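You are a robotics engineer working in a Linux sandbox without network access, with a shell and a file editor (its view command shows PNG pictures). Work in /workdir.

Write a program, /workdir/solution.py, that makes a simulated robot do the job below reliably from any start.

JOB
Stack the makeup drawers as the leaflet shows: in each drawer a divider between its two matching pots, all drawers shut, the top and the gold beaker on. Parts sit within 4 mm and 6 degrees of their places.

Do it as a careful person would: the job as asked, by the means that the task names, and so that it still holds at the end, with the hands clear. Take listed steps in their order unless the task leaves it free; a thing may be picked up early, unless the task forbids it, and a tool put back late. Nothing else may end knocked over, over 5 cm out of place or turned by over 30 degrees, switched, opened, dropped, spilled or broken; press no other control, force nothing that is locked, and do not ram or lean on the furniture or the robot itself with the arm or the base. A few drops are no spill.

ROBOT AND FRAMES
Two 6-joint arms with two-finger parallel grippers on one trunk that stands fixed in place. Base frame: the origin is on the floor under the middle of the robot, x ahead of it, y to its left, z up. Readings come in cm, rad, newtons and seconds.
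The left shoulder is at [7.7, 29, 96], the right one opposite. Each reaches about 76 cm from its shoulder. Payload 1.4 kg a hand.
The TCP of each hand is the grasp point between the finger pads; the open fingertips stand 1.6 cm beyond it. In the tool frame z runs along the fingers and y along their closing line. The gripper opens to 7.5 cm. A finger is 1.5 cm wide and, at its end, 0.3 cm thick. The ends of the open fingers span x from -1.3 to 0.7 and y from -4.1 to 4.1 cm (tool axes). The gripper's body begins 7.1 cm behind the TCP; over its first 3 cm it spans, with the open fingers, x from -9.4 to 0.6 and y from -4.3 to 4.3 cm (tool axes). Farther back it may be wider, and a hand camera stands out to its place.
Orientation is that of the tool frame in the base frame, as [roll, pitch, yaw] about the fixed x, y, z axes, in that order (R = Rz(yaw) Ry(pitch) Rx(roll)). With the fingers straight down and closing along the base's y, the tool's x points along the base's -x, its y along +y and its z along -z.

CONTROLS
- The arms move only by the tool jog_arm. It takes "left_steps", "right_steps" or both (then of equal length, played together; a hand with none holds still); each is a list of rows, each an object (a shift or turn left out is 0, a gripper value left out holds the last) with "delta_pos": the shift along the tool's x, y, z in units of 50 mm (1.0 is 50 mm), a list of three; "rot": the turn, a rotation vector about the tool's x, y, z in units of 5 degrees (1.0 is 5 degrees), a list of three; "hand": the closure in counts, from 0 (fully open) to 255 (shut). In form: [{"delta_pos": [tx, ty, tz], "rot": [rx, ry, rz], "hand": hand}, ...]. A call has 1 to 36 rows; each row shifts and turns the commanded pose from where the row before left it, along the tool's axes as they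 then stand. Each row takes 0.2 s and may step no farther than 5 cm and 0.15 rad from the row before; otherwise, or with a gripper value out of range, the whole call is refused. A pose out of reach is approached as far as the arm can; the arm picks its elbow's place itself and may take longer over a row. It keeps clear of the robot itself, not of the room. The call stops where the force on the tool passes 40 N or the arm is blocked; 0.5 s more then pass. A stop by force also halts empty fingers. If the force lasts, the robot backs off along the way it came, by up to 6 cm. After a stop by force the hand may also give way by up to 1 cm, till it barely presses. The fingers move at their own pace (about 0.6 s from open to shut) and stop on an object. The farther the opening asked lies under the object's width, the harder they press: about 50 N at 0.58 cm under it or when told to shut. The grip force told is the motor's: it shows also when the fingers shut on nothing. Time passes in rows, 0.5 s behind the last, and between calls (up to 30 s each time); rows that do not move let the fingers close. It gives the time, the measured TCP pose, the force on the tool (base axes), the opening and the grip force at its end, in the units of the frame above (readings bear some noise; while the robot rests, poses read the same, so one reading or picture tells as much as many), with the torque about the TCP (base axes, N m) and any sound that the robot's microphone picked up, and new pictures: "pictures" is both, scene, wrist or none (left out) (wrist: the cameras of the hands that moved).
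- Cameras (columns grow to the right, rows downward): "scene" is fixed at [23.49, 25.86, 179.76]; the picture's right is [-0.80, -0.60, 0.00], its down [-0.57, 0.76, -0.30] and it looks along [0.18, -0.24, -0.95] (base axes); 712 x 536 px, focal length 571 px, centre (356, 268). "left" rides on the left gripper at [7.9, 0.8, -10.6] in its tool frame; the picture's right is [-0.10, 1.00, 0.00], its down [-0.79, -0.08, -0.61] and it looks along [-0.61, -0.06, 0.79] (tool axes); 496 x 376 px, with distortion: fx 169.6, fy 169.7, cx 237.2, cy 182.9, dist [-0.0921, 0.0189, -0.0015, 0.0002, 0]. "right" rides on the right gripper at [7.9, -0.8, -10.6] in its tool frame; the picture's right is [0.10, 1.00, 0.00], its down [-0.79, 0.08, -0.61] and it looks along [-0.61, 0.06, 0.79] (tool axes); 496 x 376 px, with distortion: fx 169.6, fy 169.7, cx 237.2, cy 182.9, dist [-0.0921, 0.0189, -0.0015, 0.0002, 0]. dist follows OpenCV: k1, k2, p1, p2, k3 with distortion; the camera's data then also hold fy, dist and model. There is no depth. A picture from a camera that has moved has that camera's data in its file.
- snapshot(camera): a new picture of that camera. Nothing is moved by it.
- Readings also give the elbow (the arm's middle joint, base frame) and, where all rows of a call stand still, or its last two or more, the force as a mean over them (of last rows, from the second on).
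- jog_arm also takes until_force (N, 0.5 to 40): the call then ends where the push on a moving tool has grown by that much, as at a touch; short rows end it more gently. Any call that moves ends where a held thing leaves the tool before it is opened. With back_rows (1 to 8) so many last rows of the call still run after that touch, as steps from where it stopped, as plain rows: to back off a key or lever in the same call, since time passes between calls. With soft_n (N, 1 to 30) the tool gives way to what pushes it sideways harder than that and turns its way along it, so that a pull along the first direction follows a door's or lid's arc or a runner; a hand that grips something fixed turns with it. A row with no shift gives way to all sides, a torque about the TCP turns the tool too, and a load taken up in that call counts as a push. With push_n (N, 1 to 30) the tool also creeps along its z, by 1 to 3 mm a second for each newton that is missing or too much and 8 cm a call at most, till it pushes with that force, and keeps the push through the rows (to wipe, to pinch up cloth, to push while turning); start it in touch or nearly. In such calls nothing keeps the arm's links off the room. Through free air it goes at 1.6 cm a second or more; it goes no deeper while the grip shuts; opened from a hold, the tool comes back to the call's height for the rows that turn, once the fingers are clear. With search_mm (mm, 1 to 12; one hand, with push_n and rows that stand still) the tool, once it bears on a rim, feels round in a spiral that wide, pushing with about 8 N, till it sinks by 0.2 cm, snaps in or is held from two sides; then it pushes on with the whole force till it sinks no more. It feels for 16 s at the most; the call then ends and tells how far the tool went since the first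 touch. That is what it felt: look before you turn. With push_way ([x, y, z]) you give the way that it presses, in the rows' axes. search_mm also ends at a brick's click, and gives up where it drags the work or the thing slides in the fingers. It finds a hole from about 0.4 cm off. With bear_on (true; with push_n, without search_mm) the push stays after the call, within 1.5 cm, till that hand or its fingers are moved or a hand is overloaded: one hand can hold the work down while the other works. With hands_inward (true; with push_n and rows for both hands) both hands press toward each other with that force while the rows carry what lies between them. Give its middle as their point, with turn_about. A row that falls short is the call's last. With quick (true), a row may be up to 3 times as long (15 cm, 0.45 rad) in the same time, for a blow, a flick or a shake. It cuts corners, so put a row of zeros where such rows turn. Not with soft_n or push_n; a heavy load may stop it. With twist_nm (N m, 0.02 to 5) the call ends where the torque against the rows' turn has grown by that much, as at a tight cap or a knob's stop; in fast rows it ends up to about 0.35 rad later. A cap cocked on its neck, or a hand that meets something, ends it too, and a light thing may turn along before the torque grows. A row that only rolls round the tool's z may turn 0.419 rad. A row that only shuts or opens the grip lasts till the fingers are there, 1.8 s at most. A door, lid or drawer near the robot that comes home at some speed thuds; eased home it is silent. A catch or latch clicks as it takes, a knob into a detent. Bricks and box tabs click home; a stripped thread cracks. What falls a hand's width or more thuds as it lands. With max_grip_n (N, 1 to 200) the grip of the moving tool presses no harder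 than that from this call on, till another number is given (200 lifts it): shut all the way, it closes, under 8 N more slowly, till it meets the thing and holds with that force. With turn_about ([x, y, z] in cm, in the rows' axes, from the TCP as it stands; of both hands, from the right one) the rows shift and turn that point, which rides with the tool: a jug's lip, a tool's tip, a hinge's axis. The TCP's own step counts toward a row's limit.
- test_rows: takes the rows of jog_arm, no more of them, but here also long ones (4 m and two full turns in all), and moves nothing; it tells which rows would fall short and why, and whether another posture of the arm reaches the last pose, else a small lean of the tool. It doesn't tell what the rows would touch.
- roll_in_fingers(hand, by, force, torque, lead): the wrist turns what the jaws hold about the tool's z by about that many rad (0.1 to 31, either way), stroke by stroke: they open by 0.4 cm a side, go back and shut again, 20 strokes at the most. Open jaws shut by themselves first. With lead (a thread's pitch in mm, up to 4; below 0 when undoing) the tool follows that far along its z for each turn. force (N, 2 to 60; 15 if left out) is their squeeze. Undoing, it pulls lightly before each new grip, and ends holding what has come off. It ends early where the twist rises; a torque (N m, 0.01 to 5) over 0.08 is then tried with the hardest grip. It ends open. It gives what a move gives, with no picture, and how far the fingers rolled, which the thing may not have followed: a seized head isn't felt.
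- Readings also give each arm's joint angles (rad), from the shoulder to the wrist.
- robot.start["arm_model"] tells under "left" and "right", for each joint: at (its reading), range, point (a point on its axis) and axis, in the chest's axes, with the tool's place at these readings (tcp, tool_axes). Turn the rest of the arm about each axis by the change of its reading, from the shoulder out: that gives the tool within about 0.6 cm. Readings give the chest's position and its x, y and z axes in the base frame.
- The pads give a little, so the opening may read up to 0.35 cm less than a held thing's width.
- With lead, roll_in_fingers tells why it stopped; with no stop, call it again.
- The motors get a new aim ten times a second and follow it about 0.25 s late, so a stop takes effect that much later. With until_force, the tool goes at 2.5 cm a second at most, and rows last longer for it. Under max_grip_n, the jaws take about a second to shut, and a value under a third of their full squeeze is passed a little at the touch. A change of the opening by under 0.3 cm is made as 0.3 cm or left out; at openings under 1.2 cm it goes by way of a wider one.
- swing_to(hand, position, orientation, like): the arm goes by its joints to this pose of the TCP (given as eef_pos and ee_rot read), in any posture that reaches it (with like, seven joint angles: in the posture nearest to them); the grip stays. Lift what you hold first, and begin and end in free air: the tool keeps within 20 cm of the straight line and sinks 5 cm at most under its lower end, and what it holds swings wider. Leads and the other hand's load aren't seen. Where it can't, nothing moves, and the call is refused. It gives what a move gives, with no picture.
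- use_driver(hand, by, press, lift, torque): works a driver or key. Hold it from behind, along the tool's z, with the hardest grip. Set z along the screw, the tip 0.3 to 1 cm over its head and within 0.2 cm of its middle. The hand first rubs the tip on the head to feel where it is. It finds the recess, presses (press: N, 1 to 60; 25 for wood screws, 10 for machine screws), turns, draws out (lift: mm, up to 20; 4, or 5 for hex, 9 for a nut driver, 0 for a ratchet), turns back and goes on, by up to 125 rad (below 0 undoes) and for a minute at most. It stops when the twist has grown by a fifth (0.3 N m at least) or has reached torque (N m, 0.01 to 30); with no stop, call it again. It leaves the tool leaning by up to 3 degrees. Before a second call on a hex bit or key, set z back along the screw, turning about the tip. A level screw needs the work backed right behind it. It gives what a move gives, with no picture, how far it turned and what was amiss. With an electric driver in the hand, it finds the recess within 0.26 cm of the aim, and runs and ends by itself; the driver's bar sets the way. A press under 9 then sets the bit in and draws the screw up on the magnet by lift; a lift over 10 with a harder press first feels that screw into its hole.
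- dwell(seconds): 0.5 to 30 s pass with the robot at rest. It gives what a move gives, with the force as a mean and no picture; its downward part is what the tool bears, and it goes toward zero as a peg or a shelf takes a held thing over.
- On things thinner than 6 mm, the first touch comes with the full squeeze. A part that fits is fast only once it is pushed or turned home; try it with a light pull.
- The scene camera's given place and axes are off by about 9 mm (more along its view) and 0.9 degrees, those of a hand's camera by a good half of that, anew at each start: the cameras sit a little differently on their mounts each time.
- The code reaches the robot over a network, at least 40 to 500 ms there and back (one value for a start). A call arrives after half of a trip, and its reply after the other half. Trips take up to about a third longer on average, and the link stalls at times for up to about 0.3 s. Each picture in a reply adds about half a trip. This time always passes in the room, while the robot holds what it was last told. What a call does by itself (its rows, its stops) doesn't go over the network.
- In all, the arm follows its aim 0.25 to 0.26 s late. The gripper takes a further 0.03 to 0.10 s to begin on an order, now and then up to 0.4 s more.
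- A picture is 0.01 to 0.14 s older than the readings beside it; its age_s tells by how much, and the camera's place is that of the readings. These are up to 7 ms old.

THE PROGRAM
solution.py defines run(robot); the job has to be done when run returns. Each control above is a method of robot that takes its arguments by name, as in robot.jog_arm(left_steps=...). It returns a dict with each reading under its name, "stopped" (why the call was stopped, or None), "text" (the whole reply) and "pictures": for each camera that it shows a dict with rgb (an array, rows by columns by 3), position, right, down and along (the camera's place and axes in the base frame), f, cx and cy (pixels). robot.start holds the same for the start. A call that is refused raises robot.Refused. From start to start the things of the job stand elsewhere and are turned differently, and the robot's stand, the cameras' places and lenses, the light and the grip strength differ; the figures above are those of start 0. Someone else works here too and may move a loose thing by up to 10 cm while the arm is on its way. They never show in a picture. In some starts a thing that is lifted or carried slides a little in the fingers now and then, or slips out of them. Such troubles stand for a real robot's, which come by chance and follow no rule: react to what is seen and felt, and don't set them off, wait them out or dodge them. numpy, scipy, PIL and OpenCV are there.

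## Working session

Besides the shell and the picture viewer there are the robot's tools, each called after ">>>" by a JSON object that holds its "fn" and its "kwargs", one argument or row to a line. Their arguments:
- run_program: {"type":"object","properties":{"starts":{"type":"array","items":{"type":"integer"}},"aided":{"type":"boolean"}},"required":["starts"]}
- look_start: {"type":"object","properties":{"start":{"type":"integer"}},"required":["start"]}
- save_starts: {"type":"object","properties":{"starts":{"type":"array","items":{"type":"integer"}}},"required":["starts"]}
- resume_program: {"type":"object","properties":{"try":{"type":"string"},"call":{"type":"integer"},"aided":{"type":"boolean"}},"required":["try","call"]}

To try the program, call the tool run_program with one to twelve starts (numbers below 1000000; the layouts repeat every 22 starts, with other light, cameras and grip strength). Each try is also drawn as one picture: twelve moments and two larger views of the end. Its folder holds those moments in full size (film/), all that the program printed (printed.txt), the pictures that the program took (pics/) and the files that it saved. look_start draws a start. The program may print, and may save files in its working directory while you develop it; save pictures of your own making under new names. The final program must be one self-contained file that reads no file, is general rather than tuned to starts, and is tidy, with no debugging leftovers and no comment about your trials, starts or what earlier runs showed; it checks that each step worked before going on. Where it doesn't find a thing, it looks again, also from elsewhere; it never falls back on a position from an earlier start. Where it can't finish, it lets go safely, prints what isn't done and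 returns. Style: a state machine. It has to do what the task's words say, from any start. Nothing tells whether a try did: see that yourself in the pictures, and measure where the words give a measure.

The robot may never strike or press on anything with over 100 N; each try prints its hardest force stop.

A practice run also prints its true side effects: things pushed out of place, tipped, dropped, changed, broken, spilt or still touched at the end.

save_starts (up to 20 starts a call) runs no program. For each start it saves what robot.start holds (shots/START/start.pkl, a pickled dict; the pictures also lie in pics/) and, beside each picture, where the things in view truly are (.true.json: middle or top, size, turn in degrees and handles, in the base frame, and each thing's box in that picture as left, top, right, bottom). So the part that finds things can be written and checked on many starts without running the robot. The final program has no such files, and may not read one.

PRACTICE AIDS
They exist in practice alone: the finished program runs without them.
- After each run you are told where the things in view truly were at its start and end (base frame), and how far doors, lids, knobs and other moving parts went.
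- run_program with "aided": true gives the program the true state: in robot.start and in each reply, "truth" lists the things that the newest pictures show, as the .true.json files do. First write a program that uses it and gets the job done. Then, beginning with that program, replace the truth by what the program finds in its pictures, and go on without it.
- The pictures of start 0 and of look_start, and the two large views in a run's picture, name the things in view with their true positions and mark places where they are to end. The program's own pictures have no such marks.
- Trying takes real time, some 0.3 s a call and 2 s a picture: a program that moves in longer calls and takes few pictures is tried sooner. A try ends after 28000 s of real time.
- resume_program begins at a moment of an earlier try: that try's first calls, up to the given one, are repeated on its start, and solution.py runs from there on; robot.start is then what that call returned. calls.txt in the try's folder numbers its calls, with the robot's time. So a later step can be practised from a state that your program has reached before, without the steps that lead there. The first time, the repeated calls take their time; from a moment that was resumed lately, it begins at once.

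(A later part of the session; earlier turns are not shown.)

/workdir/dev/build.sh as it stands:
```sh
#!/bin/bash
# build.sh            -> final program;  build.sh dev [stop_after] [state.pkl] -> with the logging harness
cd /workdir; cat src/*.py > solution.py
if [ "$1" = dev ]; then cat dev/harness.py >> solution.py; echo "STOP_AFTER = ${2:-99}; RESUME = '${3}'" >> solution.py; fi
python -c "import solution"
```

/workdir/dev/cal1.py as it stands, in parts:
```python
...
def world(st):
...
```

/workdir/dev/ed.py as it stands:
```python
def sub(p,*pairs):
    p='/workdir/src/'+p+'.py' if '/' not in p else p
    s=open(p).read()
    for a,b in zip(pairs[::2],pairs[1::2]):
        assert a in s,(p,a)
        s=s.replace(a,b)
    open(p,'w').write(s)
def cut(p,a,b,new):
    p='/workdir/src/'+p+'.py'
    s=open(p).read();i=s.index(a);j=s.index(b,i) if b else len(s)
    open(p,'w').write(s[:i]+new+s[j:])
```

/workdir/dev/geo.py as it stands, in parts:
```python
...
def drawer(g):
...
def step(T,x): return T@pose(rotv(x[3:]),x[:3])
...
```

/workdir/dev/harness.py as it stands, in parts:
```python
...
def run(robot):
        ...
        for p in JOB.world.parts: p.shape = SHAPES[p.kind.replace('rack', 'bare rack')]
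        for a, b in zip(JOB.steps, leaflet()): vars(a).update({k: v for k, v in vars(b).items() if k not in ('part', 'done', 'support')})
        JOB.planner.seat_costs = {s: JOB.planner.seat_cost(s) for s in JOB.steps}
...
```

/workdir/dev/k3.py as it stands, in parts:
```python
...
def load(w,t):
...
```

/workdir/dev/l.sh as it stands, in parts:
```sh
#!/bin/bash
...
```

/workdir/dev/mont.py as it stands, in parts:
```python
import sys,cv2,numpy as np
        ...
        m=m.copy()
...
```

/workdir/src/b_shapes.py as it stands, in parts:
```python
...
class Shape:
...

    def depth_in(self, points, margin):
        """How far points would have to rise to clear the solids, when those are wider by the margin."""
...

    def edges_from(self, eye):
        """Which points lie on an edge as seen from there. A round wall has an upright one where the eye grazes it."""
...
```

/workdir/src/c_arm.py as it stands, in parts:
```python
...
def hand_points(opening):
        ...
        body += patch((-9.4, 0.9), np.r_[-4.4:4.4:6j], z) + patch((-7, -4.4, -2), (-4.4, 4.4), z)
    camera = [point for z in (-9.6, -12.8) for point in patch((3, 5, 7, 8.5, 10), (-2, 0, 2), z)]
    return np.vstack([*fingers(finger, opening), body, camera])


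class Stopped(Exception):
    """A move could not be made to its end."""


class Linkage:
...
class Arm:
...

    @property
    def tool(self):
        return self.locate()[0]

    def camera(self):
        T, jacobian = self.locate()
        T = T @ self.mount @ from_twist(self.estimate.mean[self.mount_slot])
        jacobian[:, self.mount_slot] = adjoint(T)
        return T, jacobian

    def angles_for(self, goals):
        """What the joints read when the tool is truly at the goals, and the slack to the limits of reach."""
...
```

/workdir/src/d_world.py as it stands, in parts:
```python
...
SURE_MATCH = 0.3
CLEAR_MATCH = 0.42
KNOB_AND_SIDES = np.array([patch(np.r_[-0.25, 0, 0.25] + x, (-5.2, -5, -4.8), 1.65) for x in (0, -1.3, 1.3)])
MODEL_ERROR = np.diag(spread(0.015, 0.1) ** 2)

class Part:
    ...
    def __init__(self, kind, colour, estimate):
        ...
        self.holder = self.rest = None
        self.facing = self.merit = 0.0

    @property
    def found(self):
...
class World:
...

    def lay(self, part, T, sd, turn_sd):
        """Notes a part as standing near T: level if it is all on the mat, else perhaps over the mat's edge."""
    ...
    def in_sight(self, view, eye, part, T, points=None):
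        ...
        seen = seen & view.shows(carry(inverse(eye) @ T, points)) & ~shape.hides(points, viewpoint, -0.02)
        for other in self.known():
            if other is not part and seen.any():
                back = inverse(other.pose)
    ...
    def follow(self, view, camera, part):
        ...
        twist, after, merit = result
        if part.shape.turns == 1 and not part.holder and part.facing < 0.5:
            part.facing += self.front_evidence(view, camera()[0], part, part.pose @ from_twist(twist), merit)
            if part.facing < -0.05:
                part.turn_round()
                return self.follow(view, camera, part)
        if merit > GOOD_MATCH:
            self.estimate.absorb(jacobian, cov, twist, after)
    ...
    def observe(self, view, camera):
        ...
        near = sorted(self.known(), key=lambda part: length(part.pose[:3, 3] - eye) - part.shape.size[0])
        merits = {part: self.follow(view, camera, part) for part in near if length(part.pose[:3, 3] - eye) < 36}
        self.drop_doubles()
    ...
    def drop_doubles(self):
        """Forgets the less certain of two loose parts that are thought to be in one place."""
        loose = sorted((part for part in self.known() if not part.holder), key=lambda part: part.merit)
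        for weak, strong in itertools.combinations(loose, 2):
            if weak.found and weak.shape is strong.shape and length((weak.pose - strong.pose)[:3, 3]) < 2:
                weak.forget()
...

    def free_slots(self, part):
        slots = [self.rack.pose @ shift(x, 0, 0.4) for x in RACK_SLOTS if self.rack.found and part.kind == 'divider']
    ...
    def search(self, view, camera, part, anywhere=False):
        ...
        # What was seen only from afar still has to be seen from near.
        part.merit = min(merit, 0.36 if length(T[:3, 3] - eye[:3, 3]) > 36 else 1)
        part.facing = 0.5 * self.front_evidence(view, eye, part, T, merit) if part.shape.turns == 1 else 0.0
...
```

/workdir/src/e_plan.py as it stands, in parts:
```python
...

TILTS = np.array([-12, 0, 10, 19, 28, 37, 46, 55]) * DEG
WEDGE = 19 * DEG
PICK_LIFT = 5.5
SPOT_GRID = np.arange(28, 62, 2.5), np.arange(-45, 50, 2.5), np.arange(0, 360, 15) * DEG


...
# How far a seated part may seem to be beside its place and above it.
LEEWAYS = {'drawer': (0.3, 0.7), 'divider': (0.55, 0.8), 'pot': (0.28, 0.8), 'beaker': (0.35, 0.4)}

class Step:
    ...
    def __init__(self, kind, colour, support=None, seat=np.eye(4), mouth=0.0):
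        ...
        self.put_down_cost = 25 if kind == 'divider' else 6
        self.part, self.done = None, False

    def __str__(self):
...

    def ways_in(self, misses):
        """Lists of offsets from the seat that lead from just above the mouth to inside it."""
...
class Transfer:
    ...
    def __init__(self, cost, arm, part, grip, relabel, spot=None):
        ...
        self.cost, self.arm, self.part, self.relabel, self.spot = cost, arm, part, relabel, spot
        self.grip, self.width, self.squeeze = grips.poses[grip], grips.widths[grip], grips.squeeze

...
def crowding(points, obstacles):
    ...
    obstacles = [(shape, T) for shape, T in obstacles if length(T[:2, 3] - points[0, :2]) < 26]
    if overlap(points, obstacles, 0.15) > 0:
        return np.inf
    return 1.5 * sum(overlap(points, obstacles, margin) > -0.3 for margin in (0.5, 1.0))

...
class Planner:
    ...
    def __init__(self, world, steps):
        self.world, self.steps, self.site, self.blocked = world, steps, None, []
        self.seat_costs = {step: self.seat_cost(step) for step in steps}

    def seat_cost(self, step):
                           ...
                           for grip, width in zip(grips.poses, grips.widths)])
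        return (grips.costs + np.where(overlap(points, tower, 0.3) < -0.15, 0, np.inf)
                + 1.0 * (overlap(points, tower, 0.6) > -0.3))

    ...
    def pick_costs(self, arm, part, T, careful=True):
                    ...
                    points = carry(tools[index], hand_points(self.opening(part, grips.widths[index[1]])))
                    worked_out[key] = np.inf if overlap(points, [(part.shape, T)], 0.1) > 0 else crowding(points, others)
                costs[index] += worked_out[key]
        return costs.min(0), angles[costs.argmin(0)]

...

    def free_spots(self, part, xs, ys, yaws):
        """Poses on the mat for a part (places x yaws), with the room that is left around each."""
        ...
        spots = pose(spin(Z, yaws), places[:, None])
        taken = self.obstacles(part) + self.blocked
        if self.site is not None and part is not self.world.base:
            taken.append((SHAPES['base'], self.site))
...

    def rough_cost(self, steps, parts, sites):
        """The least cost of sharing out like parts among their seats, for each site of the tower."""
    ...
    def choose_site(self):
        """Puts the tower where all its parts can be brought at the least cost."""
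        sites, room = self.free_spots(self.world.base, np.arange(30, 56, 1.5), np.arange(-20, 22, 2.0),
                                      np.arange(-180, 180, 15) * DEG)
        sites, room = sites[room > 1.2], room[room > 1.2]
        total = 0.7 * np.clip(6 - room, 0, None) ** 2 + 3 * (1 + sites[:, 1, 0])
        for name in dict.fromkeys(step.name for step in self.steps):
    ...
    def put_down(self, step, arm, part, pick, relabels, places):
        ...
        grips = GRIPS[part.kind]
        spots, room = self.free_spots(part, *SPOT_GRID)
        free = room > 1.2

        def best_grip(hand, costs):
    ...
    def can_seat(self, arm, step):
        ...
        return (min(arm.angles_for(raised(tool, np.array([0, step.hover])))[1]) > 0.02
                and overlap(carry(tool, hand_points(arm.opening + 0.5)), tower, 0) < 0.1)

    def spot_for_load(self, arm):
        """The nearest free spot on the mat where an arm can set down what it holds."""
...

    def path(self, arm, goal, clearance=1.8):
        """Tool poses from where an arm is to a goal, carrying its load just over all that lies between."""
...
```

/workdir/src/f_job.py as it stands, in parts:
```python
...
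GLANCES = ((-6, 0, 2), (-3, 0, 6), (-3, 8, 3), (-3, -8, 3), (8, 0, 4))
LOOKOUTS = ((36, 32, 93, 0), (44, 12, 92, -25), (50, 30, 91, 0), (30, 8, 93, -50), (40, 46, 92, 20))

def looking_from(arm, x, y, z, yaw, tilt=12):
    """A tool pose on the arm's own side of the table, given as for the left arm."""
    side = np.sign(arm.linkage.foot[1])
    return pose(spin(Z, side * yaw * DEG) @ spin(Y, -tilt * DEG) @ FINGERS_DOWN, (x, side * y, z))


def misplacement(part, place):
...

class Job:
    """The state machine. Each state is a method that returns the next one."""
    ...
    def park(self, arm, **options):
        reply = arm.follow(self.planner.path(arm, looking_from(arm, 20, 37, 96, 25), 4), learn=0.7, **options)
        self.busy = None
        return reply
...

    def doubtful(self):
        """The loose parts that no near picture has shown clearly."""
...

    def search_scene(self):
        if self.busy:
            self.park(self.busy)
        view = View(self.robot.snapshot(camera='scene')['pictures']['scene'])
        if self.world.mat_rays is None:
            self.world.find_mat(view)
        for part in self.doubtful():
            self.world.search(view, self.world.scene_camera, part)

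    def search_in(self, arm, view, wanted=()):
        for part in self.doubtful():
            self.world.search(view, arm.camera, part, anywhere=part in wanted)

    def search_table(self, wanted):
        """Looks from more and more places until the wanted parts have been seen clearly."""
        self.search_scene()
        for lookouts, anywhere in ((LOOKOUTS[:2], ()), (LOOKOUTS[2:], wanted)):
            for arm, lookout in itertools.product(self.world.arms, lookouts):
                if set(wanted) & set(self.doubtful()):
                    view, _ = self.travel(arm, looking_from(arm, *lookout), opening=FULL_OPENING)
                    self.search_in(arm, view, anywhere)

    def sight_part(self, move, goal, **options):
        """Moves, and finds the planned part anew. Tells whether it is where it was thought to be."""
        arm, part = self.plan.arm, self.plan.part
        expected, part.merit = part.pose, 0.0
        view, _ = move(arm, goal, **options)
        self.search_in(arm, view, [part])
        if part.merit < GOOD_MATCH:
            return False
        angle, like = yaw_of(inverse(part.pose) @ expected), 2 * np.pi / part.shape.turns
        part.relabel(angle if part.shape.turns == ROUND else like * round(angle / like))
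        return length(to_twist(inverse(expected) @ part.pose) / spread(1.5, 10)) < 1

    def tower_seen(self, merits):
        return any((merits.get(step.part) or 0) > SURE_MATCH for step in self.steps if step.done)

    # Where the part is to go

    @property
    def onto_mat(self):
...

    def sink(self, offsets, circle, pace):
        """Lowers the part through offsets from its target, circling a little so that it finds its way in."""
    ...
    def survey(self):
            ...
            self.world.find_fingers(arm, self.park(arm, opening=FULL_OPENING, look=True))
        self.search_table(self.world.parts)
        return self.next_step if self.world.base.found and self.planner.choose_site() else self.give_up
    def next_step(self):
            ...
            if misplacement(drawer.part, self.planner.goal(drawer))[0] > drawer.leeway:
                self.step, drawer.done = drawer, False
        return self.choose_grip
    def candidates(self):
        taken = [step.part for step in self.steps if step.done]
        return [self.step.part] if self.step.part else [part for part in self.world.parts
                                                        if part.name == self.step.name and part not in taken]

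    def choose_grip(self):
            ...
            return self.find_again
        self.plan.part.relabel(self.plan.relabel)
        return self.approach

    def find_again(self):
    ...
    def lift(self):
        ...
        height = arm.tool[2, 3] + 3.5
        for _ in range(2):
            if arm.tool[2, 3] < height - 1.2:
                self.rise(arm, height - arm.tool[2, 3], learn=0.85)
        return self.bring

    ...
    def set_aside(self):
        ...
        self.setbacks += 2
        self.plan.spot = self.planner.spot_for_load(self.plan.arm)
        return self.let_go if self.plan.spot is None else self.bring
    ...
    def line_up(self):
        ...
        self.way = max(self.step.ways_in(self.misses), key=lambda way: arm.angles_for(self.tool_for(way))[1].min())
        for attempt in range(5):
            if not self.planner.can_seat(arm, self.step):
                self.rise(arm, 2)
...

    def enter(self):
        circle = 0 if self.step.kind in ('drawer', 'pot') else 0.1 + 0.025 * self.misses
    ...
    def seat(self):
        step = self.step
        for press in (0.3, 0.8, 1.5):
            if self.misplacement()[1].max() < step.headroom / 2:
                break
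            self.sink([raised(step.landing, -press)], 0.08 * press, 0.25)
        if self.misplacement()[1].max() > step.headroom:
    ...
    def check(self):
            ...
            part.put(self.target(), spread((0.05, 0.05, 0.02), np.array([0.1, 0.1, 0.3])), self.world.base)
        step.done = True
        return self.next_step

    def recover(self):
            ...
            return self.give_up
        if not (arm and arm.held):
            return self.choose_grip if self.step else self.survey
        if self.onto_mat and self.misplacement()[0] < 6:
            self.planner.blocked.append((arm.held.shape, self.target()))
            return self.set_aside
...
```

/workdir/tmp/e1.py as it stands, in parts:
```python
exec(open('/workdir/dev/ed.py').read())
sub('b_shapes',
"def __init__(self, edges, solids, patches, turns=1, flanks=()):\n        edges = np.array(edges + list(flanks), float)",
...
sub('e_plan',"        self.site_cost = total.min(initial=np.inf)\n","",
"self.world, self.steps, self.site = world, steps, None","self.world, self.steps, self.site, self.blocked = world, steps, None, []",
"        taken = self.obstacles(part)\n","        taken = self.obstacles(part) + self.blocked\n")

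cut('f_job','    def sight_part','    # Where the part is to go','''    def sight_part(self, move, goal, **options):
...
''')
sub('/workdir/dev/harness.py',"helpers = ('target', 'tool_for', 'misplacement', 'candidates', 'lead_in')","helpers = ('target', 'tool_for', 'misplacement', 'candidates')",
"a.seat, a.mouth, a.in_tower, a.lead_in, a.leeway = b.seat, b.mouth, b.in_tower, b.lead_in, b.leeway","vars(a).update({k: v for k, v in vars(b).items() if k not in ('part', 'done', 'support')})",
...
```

```bash
cd /workdir && dev/l.sh 014_start119 269 288 110 | cut -d'|' -f1; dev/l.sh 014_start122 158 172 120
```

```text
 #269 bring l Fz-5 off-0.6 P@g -1.6 -2.6 27.9/-0.2 -0.3 -0.2 hand -0.4 -0.1 0.6/-0.3 -0.1 -0.5 TRUE -2.2 -3.6 
 #270 line_up l Fz-4 off-0.3 P@g -1.2 -1.4 12.5/-0.2 -0.1 0.3 TRUE -1.7 -1.5 12.0 -0 t0 
 #271 line_up l Fz-1 off-0.3 P@g -1.0 -1.7 12.7/-0.0 0.2 0.1 TRUE -0.5 -2.2 12.0 -0 t0 
 #272 line_up l Fz-2 off-0.3 P@g -0.8 -1.8 12.8/-0.0 0.1 -0.0 TRUE -0.5 -2.2 12.0 -0 t0 
 #273 line_up l Fz-2 off-0.3 P@g 0.1 0.1 13.6/0.2 0.1 0.1 TRUE 0.0 0.0 13.0 -0 t0 
 #274 enter l Fz0 off0.5 P@g 1.4 3.7 8.4/1.8 -0.2 -0.2 TRUE 1.2 3.4 8.0 -0 t2 
 #275 back_ou l Fz-3 off-0.4 P@g 1.8 4.2 20.2/1.8 -0.2 -0.2 hand -0.4 -0.0 0.5/-0.4 0.0 -0.4 TRUE 2.2 3.6 20.0
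 #276 line_up l Fz-1 off-0.0 P@g 2.2 1.5 16.3/0.4 -0.1 0.0 TRUE 2.7 1.7 16.0 -0 t1 
 #277 line_up l Fz-6 off-0.7 P@g 0.3 -0.9 12.1/-0.0 0.2 -0.0 TRUE 0.2 -1.0 12.0 -0 t0 
 #278 enter l Fz2 off0.4 P@g -0.1 2.6 8.1/1.1 -0.1 -0.2 TRUE 0.5 2.2 8.0 -1 t1 
 #279 back_ou l Fz-2 off-0.4 P@g 0.1 3.0 18.0/1.2 -0.1 -0.3 hand -0.4 -0.0 0.4/-0.5 0.1 -0.4 TRUE 0.2 3.2 18.0
 #280 line_up l Fz1 off-0.3 P@g 1.0 0.7 12.8/-0.1 -0.3 -0.1 TRUE 0.7 1.2 12.0 -1 t0 
 #281 line_up l Fz-3 off-0.8 P@g -0.1 -0.2 12.8/-0.2 0.1 -0.1 TRUE 0.0 0.0 12.0 -0 t0 
 #282 enter l Fz1 off0.4 P@g -0.2 2.9 8.4/1.3 -0.2 0.1 TRUE -0.7 2.9 8.0 -0 t1 
 #283 back_ou l Fz-2 off-0.4 P@g -0.4 2.0 18.9/1.3 -0.2 0.2 hand -0.4 -0.1 0.4/-0.5 0.1 -0.4 TRUE -0.5 1.9 18.
 #284 line_up l Fz-2 off-0.2 P@g 0.3 -0.8 14.3/-0.3 -0.1 -0.0 TRUE 0.0 0.0 14.0 -0 t0 
 #285 enter l Fz4 off0.4 P@g -0.0 0.0 0.8/0.2 -0.0 -0.2 TRUE 0.0 0.0 0.0 0 t0 
 #287 release l Fz-2 off0.3 P@g 0.1 0.1 0.8/-0.1 0.3 -0.0 TRUE 0.0 0.0 0.0 0 t0 
APPROACH gold beaker at 16 cm right at [ 42.7 -36.6 74.8] yaw -127 grip [ 0.3 -0.5 5.8 ] tilt 37 cost 1.1 spot
 #158 line_up l Fz-2 off-0.5 P@g -1.3 -1.2 11.2/-0.2 0.6 -0.1 TRUE -1.0 -2.0 13.0 0 t1 | fr*61 fr53
 #159 line_up l Fz-2 off-1.3 P@g -0.5 -0.8 13.0/-0.1 0.3 0.0 TRUE 0.0 -1.0 15.0 0 t1 | fr*56 fr53
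 #160 enter l Fz1 off-0.1 P@g 1.8 1.8 7.8/0.7 -0.3 0.4 TRUE 2.0 1.0 10.0 1 t2 | fr*55 fr49
 #161 back_ou l Fz-3 off-1.5 P@g 1.7 1.8 18.0/0.8 -0.2 0.3 hand -1.8 0.4 0.4/0.3 2.1 -0.2 TRUE 2.0 1.0 20.0 1 t3 | fr*55
 #162 line_up l Fz-0 off-0.4 P@g 1.3 0.0 15.5/-0.0 -0.1 -0.2 TRUE 1.0 0.0 18.0 0 t2 | fr*55 fr52 po34
 #163 line_up l Fz-1 off-1.1 P@g 0.1 0.3 13.7/0.3 0.2 0.0 TRUE 0.0 0.0 16.0 0 t2 | fr*50 fr52
 #164 enter l Fz2 off-0.0 P@g 1.6 1.3 7.5/0.2 -0.1 0.3 TRUE 2.0 1.0 10.0 1 t2 | fr*52 fr45
 #165 back_ou l Fz-2 off-1.5 P@g 1.2 0.7 16.6/-0.2 0.3 0.4 hand -1.6 0.4 0.4/0.2 3.0 -0.2 TRUE 2.0 0.0 19.0 1 t2 | fr*57
 #166 line_up l Fz0 off-1.0 P@g 1.0 -0.7 15.9/0.1 -0.3 -0.1 TRUE 1.0 -1.0 18.0 0 t3 | fr*54 fr53
 #167 line_up l Fz0 off-0.3 P@g 0.2 -0.6 14.6/0.1 -0.1 -0.2 TRUE 1.0 -1.0 17.0 0 t2 | fr*55 fr53
 #168 enter l Fz0 off-0.1 P@g -0.5 0.5 -0.1/-0.2 0.2 0.1 TRUE 0.0 0.0 2.0 0 t2 | fr*44 fr43
 #170 release l Fz-1 off-0.8 P@g -0.5 0.5 -0.1/-0.2 0.2 0.1 TRUE 0.0 0.0 0.0 0 t0 | fr*14 fr61
 #171 check l Fz-1 off-0.3 P@g 0.1 0.3 -1.0/0.0 0.4 0.0 TRUE 0.0 0.0 0.0 0 t0 | fr*59 fr61
APPROACH pink drawer at 11 cm left at [42.1 29.4 74.8] yaw -88 grip [ 1.8 -3.7 2.6 ] tilt 37 cost 1.5 spot None
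 #172 approac l Fz1 off-0.0 T@g -0.2 5.0 57.3/0.8 0.3 0.1 | dr*64
```

```bash
cd /workdir && ls shots/0 shots/0/pics start0 start0/pics | head -30; python - <<'EOF'
import json,glob
for f in glob.glob('/workdir/shots/0/pics/*scene*.true.json'):
    d=json.load(open(f));d=d if isinstance(d,list) else d.get('things',d)
    for t in d: print({k:v for k,v in t.items() if k not in('box','tilt','foot_top_z')}) if any(s in t['name'] for s in('leaflet','face balm','board','shirt','beaker')) else None
EOF
```

```text
shots/0:
pics
start.pkl

shots/0/pics:
000_left.json
000_left.png
000_left.true.json
000_right.json
000_right.png
000_right.true.json
000_scene.json
000_scene.png
000_scene.true.json

start0:
pics

start0/pics:
000_left.json
000_left.png
000_right.json
000_right.png
000_scene.json
000_scene.png
{'name': 'face balm pot', 'centre': [37.8, -17.0, 76.1], 'size': [3.8, 3.8, 2.7], 'yaw': -91.0}
{'name': 'face balm pot', 'centre': [45.8, -22.5, 76.1], 'size': [3.8, 3.8, 2.7], 'yaw': -1.0}
```

View /workdir/start0/pics/000_scene.png

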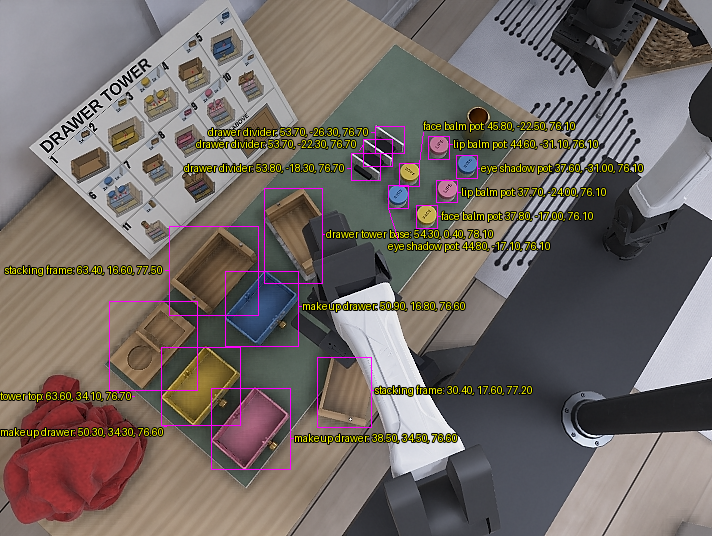

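```bash
cd /workdir && ls tmp | grep -i leaf; cat > dev/leaf.py <<'EOF'
exec(open('/workdir/dev/lib.py').read())
# stack the leaflet of many scene pictures by homography
ref=cv2.imread('/workdir/shots/0/pics/000_scene.png');src=np.float32([[28,147],[236,-16],[317,112],[150,258]]);W,H=1300,900
dst=np.float32([[0,0],[W,0],[W,H],[0,H]]);Hm=cv2.getPerspectiveTransform(src,dst)
base=cv2.warpPerspective(ref,Hm,(W,H),flags=cv2.INTER_CUBIC);g0=cv2.GaussianBlur(cv2.cvtColor(base,6),(0,0),2)
sift=cv2.SIFT_create();k0,d0=sift.detectAndCompute(g0,None);acc=base.astype(np.float32);n=np.ones((H,W,1),np.float32);c=1
for f in sorted(glob.glob('/workdir/shots/*/pics/000_scene.png'))+sorted(glob.glob('/workdir/runs/01[34]*/pics/00[0-3]*scene.png')):
    im=cv2.imread(f);big=cv2.resize(im,None,fx=4,fy=4,interpolation=cv2.INTER_CUBIC);k,d=sift.detectAndCompute(cv2.cvtColor(big,6),None)
    m=[a for a,b in cv2.BFMatcher().knnMatch(d0,d,k=2) if a.distance<.75*b.distance]
    if len(m)<25: continue
    h,inl=cv2.findHomography(np.float32([k[a.trainIdx].pt for a in m]),np.float32([k0[a.queryIdx].pt for a in m]),cv2.RANSAC,3)
    if h is None or inl.sum()<25: continue
    w=cv2.warpPerspective(big,h,(W,H),flags=cv2.INTER_CUBIC);ok=(w.sum(2,keepdims=True)>0);acc+=w*ok;n+=ok;c+=1
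    if c>14: break
a=acc/n;a=a+2*(a-cv2.GaussianBlur(a,(0,0),4));print(c);cv2.imwrite('/workdir/tmp/s.png',np.clip(a*1.15,0,255).astype(np.uint8))
EOF
timeout 400 python dev/leaf.py
```

```text
15
```

View /workdir/tmp/s.png

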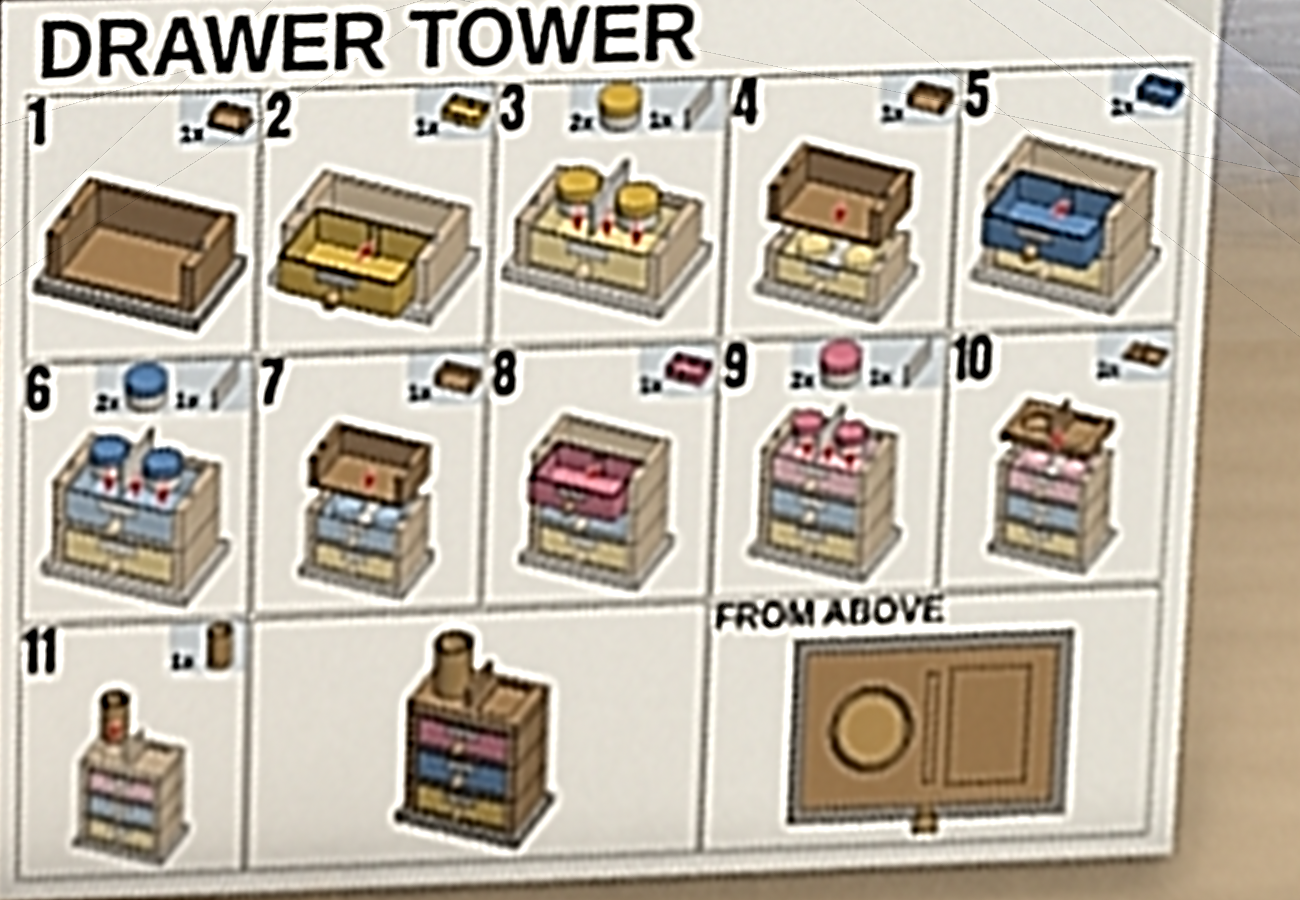

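```bash
cd /workdir && cat > tmp/e2.py <<'EOF'
exec(open('/workdir/dev/ed.py').read())
cut('b_shapes','    def depth_in','    def edges_from','''    def depth_in(self, points, margins):
        """How far points would have to rise to clear the solids, when those are wider by the points' margins."""
        depth = np.full(points.shape[:-1], -np.inf)
        margins = np.broadcast_to(margins, depth.shape)[..., None]
        near = (np.abs(points[..., :2]) < self.size[:2] + margins).all(-1)
        close, margins = points[near][:, None], margins[near][:, None]
        over = (close[..., :2] > self.solids[:, 0, :2] - margins) & (close[..., :2] < self.solids[:, 1, :2] + margins)
        depth[near] = np.where(over.all(-1), self.solids[:, 1, 2] - close[..., 2], -np.inf).max(-1)
        return depth

''')
sub('c_arm',"patch((3, 5, 7, 8.5, 10), (-2, 0, 2), z)","patch((3, 4.7, 6.4, 8.1, 9.8), (-1.6, 0, 1.6), z)",
"""    return np.vstack([*fingers(finger, opening), body, camera])

""","""    return np.vstack([*fingers(finger, opening), body, camera])


# The points behind the fingers lie far apart, so each stands for more room around it.
HAND_GIRTH = np.where(hand_points(0)[:, 2] < -6, 0.8, 0)

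""")
sub('e_plan',"if overlap(points, obstacles, 0.15) > 0:","if overlap(points, obstacles, HAND_GIRTH + 0.15) > 0:",
"sum(overlap(points, obstacles, margin) > -0.3","sum(overlap(points, obstacles, HAND_GIRTH + margin) > -0.3",
"overlap(points, tower, 0.3)","overlap(points, tower, HAND_GIRTH + 0.3)","overlap(points, tower, 0.6)","overlap(points, tower, HAND_GIRTH + 0.6)",
"tower, 0) < 0.1)","tower, HAND_GIRTH) < 0.1)",
"""                    worked_out[key] = np.inf if overlap(points, [(part.shape, T)], 0.1) > 0 else crowding(points, others)
                costs[index] += worked_out[key]
""","""                    clear = overlap(points, [(part.shape, T)], 0.1) <= 0
                    worked_out[key] = crowding(points, others) if clear else np.inf
                costs[index] += worked_out[key]
            for tool in self.failed_picks[arm]:
                costs += 5 * ((length((tools - tool)[..., :3, 3]) < 4) & (tools[..., :3, 0] @ tool[:3, 0] > 0.94))
""",
"""self.world, self.steps, self.site, self.blocked = world, steps, None, []
""","""self.world, self.steps, self.site = world, steps, None
        self.blocked_spots, self.failed_picks = [], {arm: [] for arm in world.arms}
""","self.obstacles(part) + self.blocked\n","self.obstacles(part) + self.blocked_spots\n",
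"""        self.part, self.done = None, False
""","""        self.part = None
""",
"""    def ways_in(self, misses):""","""    @property
    def done(self):
        return self.part is not None and self.part.seated

    def ways_in(self, misses):""",
"'pot': (0.28, 0.8), 'beaker': (0.35, 0.4)}","'pot': (0.25, 0.8), 'beaker': (0.3, 0.3)}",
"""SPOT_GRID = np.arange(28, 62, 2.5), np.arange(-45, 50, 2.5), np.arange(0, 360, 15) * DEG
""","""SPOTS = on_the_mat(np.arange(28, 62, 2.5), np.arange(-45, 50, 2.5))
SITES = on_the_mat(np.arange(30, 56, 1.5), np.arange(-20, 22, 2))
LOOKOUTS = np.array([facing_down(place, yaw, tilt) for *place, yaw, tilt in itertools.product(
    range(26, 60, 6), range(-48, 49, 8), (91, 98), range(-50, 51, 25), (12, 30))])
""",
"""TILTS = np.array(""",'''def on_the_mat(xs, ys):
    """Poses on the mat (places x yaws)."""
    places = np.array(list(itertools.product(xs, ys, [MAT_TOP])))
    return pose(spin(Z, np.arange(0, 360, 15) * DEG), places[:, None])


def facing_down(place, yaw, tilt):
    """A tool pose with the fingers down, tilted away from the camera's side and turned, both in degrees."""
    return pose(spin(Z, yaw * DEG) @ spin(Y, -tilt * DEG) @ FINGERS_DOWN, place)


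TILTS = np.array(''',
"""        sites, room = self.free_spots(self.world.base, np.arange(30, 56, 1.5), np.arange(-20, 22, 2.0),
                                      np.arange(-180, 180, 15) * DEG)
        sites, room = sites[room > 1.2], room[room > 1.2]
""","""        room = self.room_at(self.world.base, SITES)
        sites, room = SITES[room > 1.2], room[room > 1.2]
""",
"""        spots, room = self.free_spots(part, *SPOT_GRID)
        free = room > 1.2
""","""        spots, room = SPOTS, self.room_at(part, SPOTS)
        free = room > 1.2
""",
"""        self.grip, self.width,""","""        self.origin = part.pose
        self.grip, self.width,""")
cut('e_plan','    def free_spots','    def rough_cost','''    def room_at(self, part, spots):
        """The room that is left around a part at each of these poses; less than none off the mat."""
        taken = self.obstacles(part) + self.blocked_spots
        if self.site is not None and part is not self.world.base:
            taken.append((SHAPES['base'], self.site))
        room = np.min([gap(part.shape, spots, shape, T) for shape, T in taken], axis=0)
        return np.where(self.world.on_mat(part.shape, spots, 0.8), room, -1)

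''')
cut('e_plan','    def spot_for_load','    def path','''    def spot_for_load(self, arm, origin):
        """A near and free spot on the mat where an arm can set down what it took from the origin."""
        spots = np.vstack([SPOTS.reshape(-1, 4, 4), [pose(spin(Z, yaw_of(origin)), (*origin[:2, 3], MAT_TOP))]])
        room, tools = self.room_at(arm.held, spots), spots @ inverse(arm.held.relative)
        cost = (self.reach_cost(arm, tools, PICK_LIFT) + np.where(room > 0.3, 10 * (room < 1.2), np.inf)
                + 0.3 * np.clip(5 - room, 0, None) ** 2 + 0.05 * length(spots[:, :2, 3] - arm.held.pose[:2, 3]))
        options, points = cheapest(cost, 300), hand_points(arm.opening + 1.1)
        for index in options:
            cost[index] += crowding(carry(tools[index], points), self.obstacles(arm.held))
        best = min(options, key=cost.__getitem__, default=None)
        return spots[best] if best and np.isfinite(cost[best]) else None

    def lookout(self, points, weights, visited):
        """The arm and the new tool pose that show these points best from near, and which of them they show."""
        costs, shown = [], []
        for arm in self.world.arms:
            local = carry(inverse(LOOKOUTS @ arm.mount), points)
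            aside, down, ahead = np.abs(local[..., 0]), local[..., 1], local[..., 2]
            past_fingers = down < ahead * np.where(aside > 0.55 * ahead, 0.3, -0.25)
            shown.append(past_fingers * (aside < 1.1 * ahead) * (down > -0.9 * ahead)
                         * np.clip((NEAR - 2 - length(local)) / 8, 0, 1))
            places = LOOKOUTS[:, :3, 3]
            been = (length(places[:, None] - np.reshape(visited, (-1, 3))) < 8).any(1)
            costs.append(0.1 * self.reach_cost(arm, LOOKOUTS, 0) + 0.004 * length(places - arm.tool[:3, 3])
                         + np.where(been | ~shown[-1].any(1), np.inf, -shown[-1] @ weights))
        for side, index in cheapest(np.array(costs), 400):
            if overlap(carry(LOOKOUTS[index], hand_points(FULL_OPENING)), self.obstacles(None), 3) < -4:
                return self.world.arms[side], LOOKOUTS[index], shown[side][index] > 0
        return None

''')
sub('d_world',"CLEAR_MATCH = 0.42\n","CLEAR_MATCH = 0.42\nNEAR = 36\n",
"""        self.facing = self.merit = 0.0
""","""        self.facing = self.merit = 0.0
        self.seated, self.mirages = False, []
""",
"""    @property
    def relative(self):""",'''    @property
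    def loose(self):
        return not self.holder and not self.seated

    @property
    def doubtful(self):
        """Whether it is loose, and no near picture shows it clearly."""
        return self.loose and self.merit < CLEAR_MATCH

    @property
    def relative(self):''',
"part.shape.turns == 1 and not part.holder and","part.shape.turns == 1 and part.loose and",
"length(part.pose[:3, 3] - eye) < 36}","length(part.pose[:3, 3] - eye) < NEAR}",
"length(T[:3, 3] - eye[:3, 3]) > 36 else 1)","length(T[:3, 3] - eye[:3, 3]) > NEAR else 1)",
"""        loose = sorted((part for part in self.known() if not part.holder), key=lambda part: part.merit)
""","""        loose = sorted((part for part in self.known() if part.loose), key=lambda part: part.merit)
""",
"weak.shape is strong.shape and length((weak.pose - strong.pose)[:3, 3]) < 2:","weak.colour == strong.colour and length((weak.pose - strong.pose)[:3, 3]) < 3:",
"""            part.turn_round()
        return True""","""            part.turn_round()
        self.drop_doubles()
        return part.found""")
cut('d_world',"        for other in self.known():\n            if other is not part and not isinstance","    def free_slots","""        far = length(places - eye[:3, 3]) > NEAR
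        free = ~far | (length(places[:, None] - np.reshape(part.mirages, (-1, 3))) > 3).all(1)
        for other in self.known():
            if other is part or isinstance(other.holder, Arm) or {other.kind, part.kind} == {'rack', 'divider'}:
                continue
            beside = (np.abs(carry(inverse(other.pose), places)[:, :2]) > other.shape.size[:2] + 0.8).any(1)
            # Parts of one colour look alike from afar, so a near picture may take one for another.
            free &= beside | ~far & (other.doubtful and other.colour == part.colour and other.kind != part.kind)
        return places[free]

""")
cut('f_job','LOOKOUTS = (','class Job','''MOST_LOOKS = 16


def misplacement(part, place):
    """How far the corners of a part's foot are beside their places, and how high above them."""
    offsets = carry(inverse(place) @ part.pose, part.shape.foot) - part.shape.foot
    beside = offsets.mean(0, keepdims=True) if part.shape.turns == ROUND else offsets
    return length(beside[:, :2]).max(), offsets[:, 2]


''')
cut('f_job','    def doubtful','    def sight_part','''    def search_scene(self):
        if self.busy:
            self.park(self.busy)
        view = View(self.robot.snapshot(camera='scene')['pictures']['scene'])
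        if self.world.mat_rays is None:
            self.world.find_mat(view)
        for part in self.world.parts:
            if not part.found:
                self.world.search(view, self.world.scene_camera, part)

    def search_in(self, arm, view, wanted=()):
        for part in self.world.parts:
            if part.doubtful:
                self.world.search(view, arm.camera, part, anywhere=part in wanted)

    def search_table(self, wanted, fewest_looks=0):
        """Looks at the wanted parts from near, and at more and more of the mat while any of them is missing."""
        self.search_scene()
        unseen, visited, looks = self.world.mat_points(), [], dict.fromkeys(wanted, 0)
        while len(visited) < MOST_LOOKS:
            unclear = [part for part in wanted if part.doubtful and looks[part] < 2]
            suspects, thorough = [part for part in unclear if part.found], len(visited) >= fewest_looks
            points = np.vstack([part.pose[:3, 3] + 2 * Z for part in suspects] + [unseen])
            lookout = self.planner.lookout(points, np.r_[[1] * len(suspects), [0.04] * len(unseen)], visited)
            if not lookout or thorough and not unclear:
                return
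            arm, tool, shown = lookout
            view, _ = self.travel(arm, tool, opening=FULL_OPENING)
            self.search_in(arm, view, wanted if thorough else ())
            unseen, visited = unseen[~shown[len(suspects):]], visited + [tool[:3, 3]]
            for part in itertools.compress(suspects, shown):
                looks[part] += 1
                if looks[part] == 2 and part.found and part.merit < SURE_MATCH:
                    part.mirages.append(part.pose[:3, 3])
                    part.forget()
            if not all(part.found for part in suspects):
                looks.update({part: 0 for part in suspects if not part.found})
                self.search_scene()

''')
sub('d_world',"    def lay(self","""    def mat_points(self):
        points = TABLE_GRID.reshape(264, -1, 3)[::10, ::10].reshape(-1, 3)
        return points[self.on_mat(SHAPES['pot'], pose(place=points), -6)]

    def lay(self""")
sub('f_job',"""        reply = arm.follow(self.planner.path(arm, looking_from(arm, 20, 37, 96, 25), 4), learn=0.7, **options)
""","""        side = np.sign(arm.linkage.foot[1])
        goal = facing_down((20, 37 * side, 96), 25 * side, 12)
        reply = arm.follow(self.planner.path(arm, goal, 4), learn=0.7, **options)
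""",
"self.search_table(self.world.parts)","self.search_table(self.world.parts, fewest_looks=8)",
"self.step, drawer.done = drawer, False","self.step, drawer.part.seated = drawer, False",
"""        taken = [step.part for step in self.steps if step.done]
        return [self.step.part] if self.step.part else [part for part in self.world.parts
                                                        if part.name == self.step.name and part not in taken]
""","""        spare = [part for part in self.world.parts if part.name == self.step.name and not part.seated]
        return [self.step.part] if self.step.part else spare
""",
"        step.done = True\n","        part.seated = True\n",
"self.planner.spot_for_load(self.plan.arm)","self.planner.spot_for_load(self.plan.arm, self.plan.origin)",
"self.planner.blocked.append","self.planner.blocked_spots.append",
"""        if not (arm and arm.held):
            return""","""        if not (arm and arm.held):
            if self.plan:
                self.planner.failed_picks[self.plan.arm].append(self.plan.origin @ self.plan.grip)
            return""",
"""        self.plan.part.relabel(self.plan.relabel)
""","""        self.plan.part.relabel(self.plan.relabel)
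        self.plan.origin = self.plan.part.pose
""",
"    def sink(self",'''    def steer(self, offset, tolerance):
        """Brings the part to an offset from its target by sight."""
        for attempt in range(5):
            self.adjust(self.plan.arm, self.tool_for(offset), step=0.5)
            beside, heights = self.misplacement(offset)
            if beside < tolerance + 0.02 * attempt and np.abs(heights).max() < 0.35:
                break

    def sink(self''',
"""        for _ in range(2):
            if step.kind == 'pot' and self.misplacement()[0] > 0.15:
                self.adjust(self.plan.arm, self.tool_for(np.eye(4)), step=0.15, learn=0)
""","",
"""        step = self.step
        for press in""","""        step = self.step
        if step.kind == 'pot':
            self.steer(shift(z=0.4), 0.08)
            self.sink([shift(z=-0.05)], 0, 0.1)
        for press in""")
sub('e_plan',"        self.origin = part.pose\n","        self.origin = None\n")
cut('f_job',"        for attempt in range(5):\n            if not self.planner.can_seat","    def enter","""        if self.planner.can_seat(arm, self.step):
            self.steer(self.way[0], 0.12)
        if self.planner.can_seat(arm, self.step):
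            return self.enter
        self.rise(arm, 2)
        return self.set_aside

""")
sub('/workdir/dev/harness.py',"if k not in ('part', 'done', 'support')","if k not in ('part', 'support')")
EOF
python tmp/e2.py && dev/build.sh dev && cat dev/t6.py | head -30
```

```text
from lib import *
def fake(st):
    s=pickle.load(open(f'../shots/{st}/start.pkl','rb'))
    class R: start=s
    w=World(R);v=View(s['pictures']['scene']);w.find_mat(v);d={}
    for c in ['scene','left','right']:
        for t in json.load(open(f'../shots/{st}/pics/000_{c}.true.json'))['things']: d[tuple(t['centre'])]=t
    tp=truth_parts(d.values());col=dict(face='yellow',eye='blue',lip='pink');dv=[T for k,n,T,t in tp if k=='divider']
    for k,n,T,t in tp:
        p=next(p for p in w.parts if p.kind==k and not p.found and (k!='pot' or p.colour==col[n.split()[0]]));w.lay(p,T,.1,.1)
    if len(dv)==3:
        M=sorted(dv,key=lambda T:T[1,3])[1];w.lay(w.rack,M,.1,.1);w.rack.shape=SHAPES['bare rack'];[w.lay(p,p.pose,.1,.1) for p in w.parts[-3:]];w.lay(w.parts[7],M@shift(18,-11),.1,.1)
    return w
if __name__=='__main__':
  for st in map(int,sys.argv[1:]) if sys.argv[1:] else range(22):
    w=fake(st)
    if len(w.known())<len(w.parts): print(st,'missing',[p.name for p in w.parts if not p.found]);continue
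    steps=leaflet();t0=time.time();P=Planner(w,steps)
    if not P.choose_site(): print(st,'NO SITE');continue
    t1=time.time();out=[];used=[]
    for s in steps:
        for k in range(3):
            t=P.transfer(s,[p for p in w.parts if p.name==s.name and p not in used])
            if t is None: out.append(s.kind[:2]+'FAIL');t=Transfer(0,w.arms[0],next(p for p in w.parts if p.name==s.name and p not in used),0,0);break
            out.append(f"{s.kind[:2]}{t.arm.side[0].upper()}{tilt_of(t.grip@pose(FINGERS_DOWN))/DEG:.0f}:{t.cost:.0f}"+('' if t.spot is None else f'>{t.part.pose[:2,3].round()}{t.spot[:2,3].round()}'))
            if t.spot is None: break
            t.part.put(t.spot,np.zeros(6))
        s.part=t.part;s.done=True;used.append(t.part);t.part.put(P.goal(s),np.zeros(6),w.base if s.support else None)
    print(st,f'{t1-t0:.0f}s {time.time()-t1:.0f}s',P.site[:2,3],round(yaw_of(P.site)/DEG),round(P.site_cost),' '.join(out))
```

```bash
cd /workdir/dev && sed -i 's/s.done=True/t.part.seated=True/; s/,round(P.site_cost)//' t6.py && sed -i "s/,' '.join(out))/,' '.join(o for o in out if 'FAIL' in o or '>' in o or int(o.split(':')[1])>5))/" t6.py && (python t6.py 0 1 2 3 4 5 6 7 8 9 10 > ../tmp/a.txt 2>&1 & python t6.py 11 12 13 14 15 16 17 18 19 20 21 > ../tmp/b.txt 2>&1; wait); cat ../tmp/a.txt ../tmp/b.txt | tr -d '.' | cut -c1-200
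```

```text
0 5s 3s [405 -2 ] -90 
1 5s 3s [465 -4 ] -90 
2 5s 3s [42  0] -105 baR28:7>[57 -2][48 -2]
3 4s 4s [51 18] -165 diR28:26>[56 -6][46  2]
4 5s 3s [435 -2 ] -105 
5 4s 3s [42 -2] -90 baL37:8>[61 -0][53 -2]
6 4s 3s [45 -2] -105 baR37:9>[61 -3][48 -2]
7 6s 3s [30 -6] -90 
8 5s 3s [42 -2] -75 baL46:8>[58 -5][53 -2]
9 4s 3s [45 -2] -105 
10 5s 3s [ 435 -10 ] -165 drL19:7>[52  7][40  5] frL46:9>[65  8][46  8]
11 5s 3s [39  8] -105 
12 4s 3s [45 -6] -90 frL46:11>[68 11][48 12]
13 4s 3s [465 -2 ] -105 
14 4s 3s [465 -2 ] -105 
15 4s 3s [465 -8 ] -75 toL55:7
16 5s 3s [405 -2 ] 0 frR55:6
17 4s 3s [45 -6] -90 
18 5s 3s [39 -6] -90 
19 4s 3s [42 -2] -90 
20 4s 2s [435 -4 ] 180 
21 4s 3s [45 -2] -90 
```

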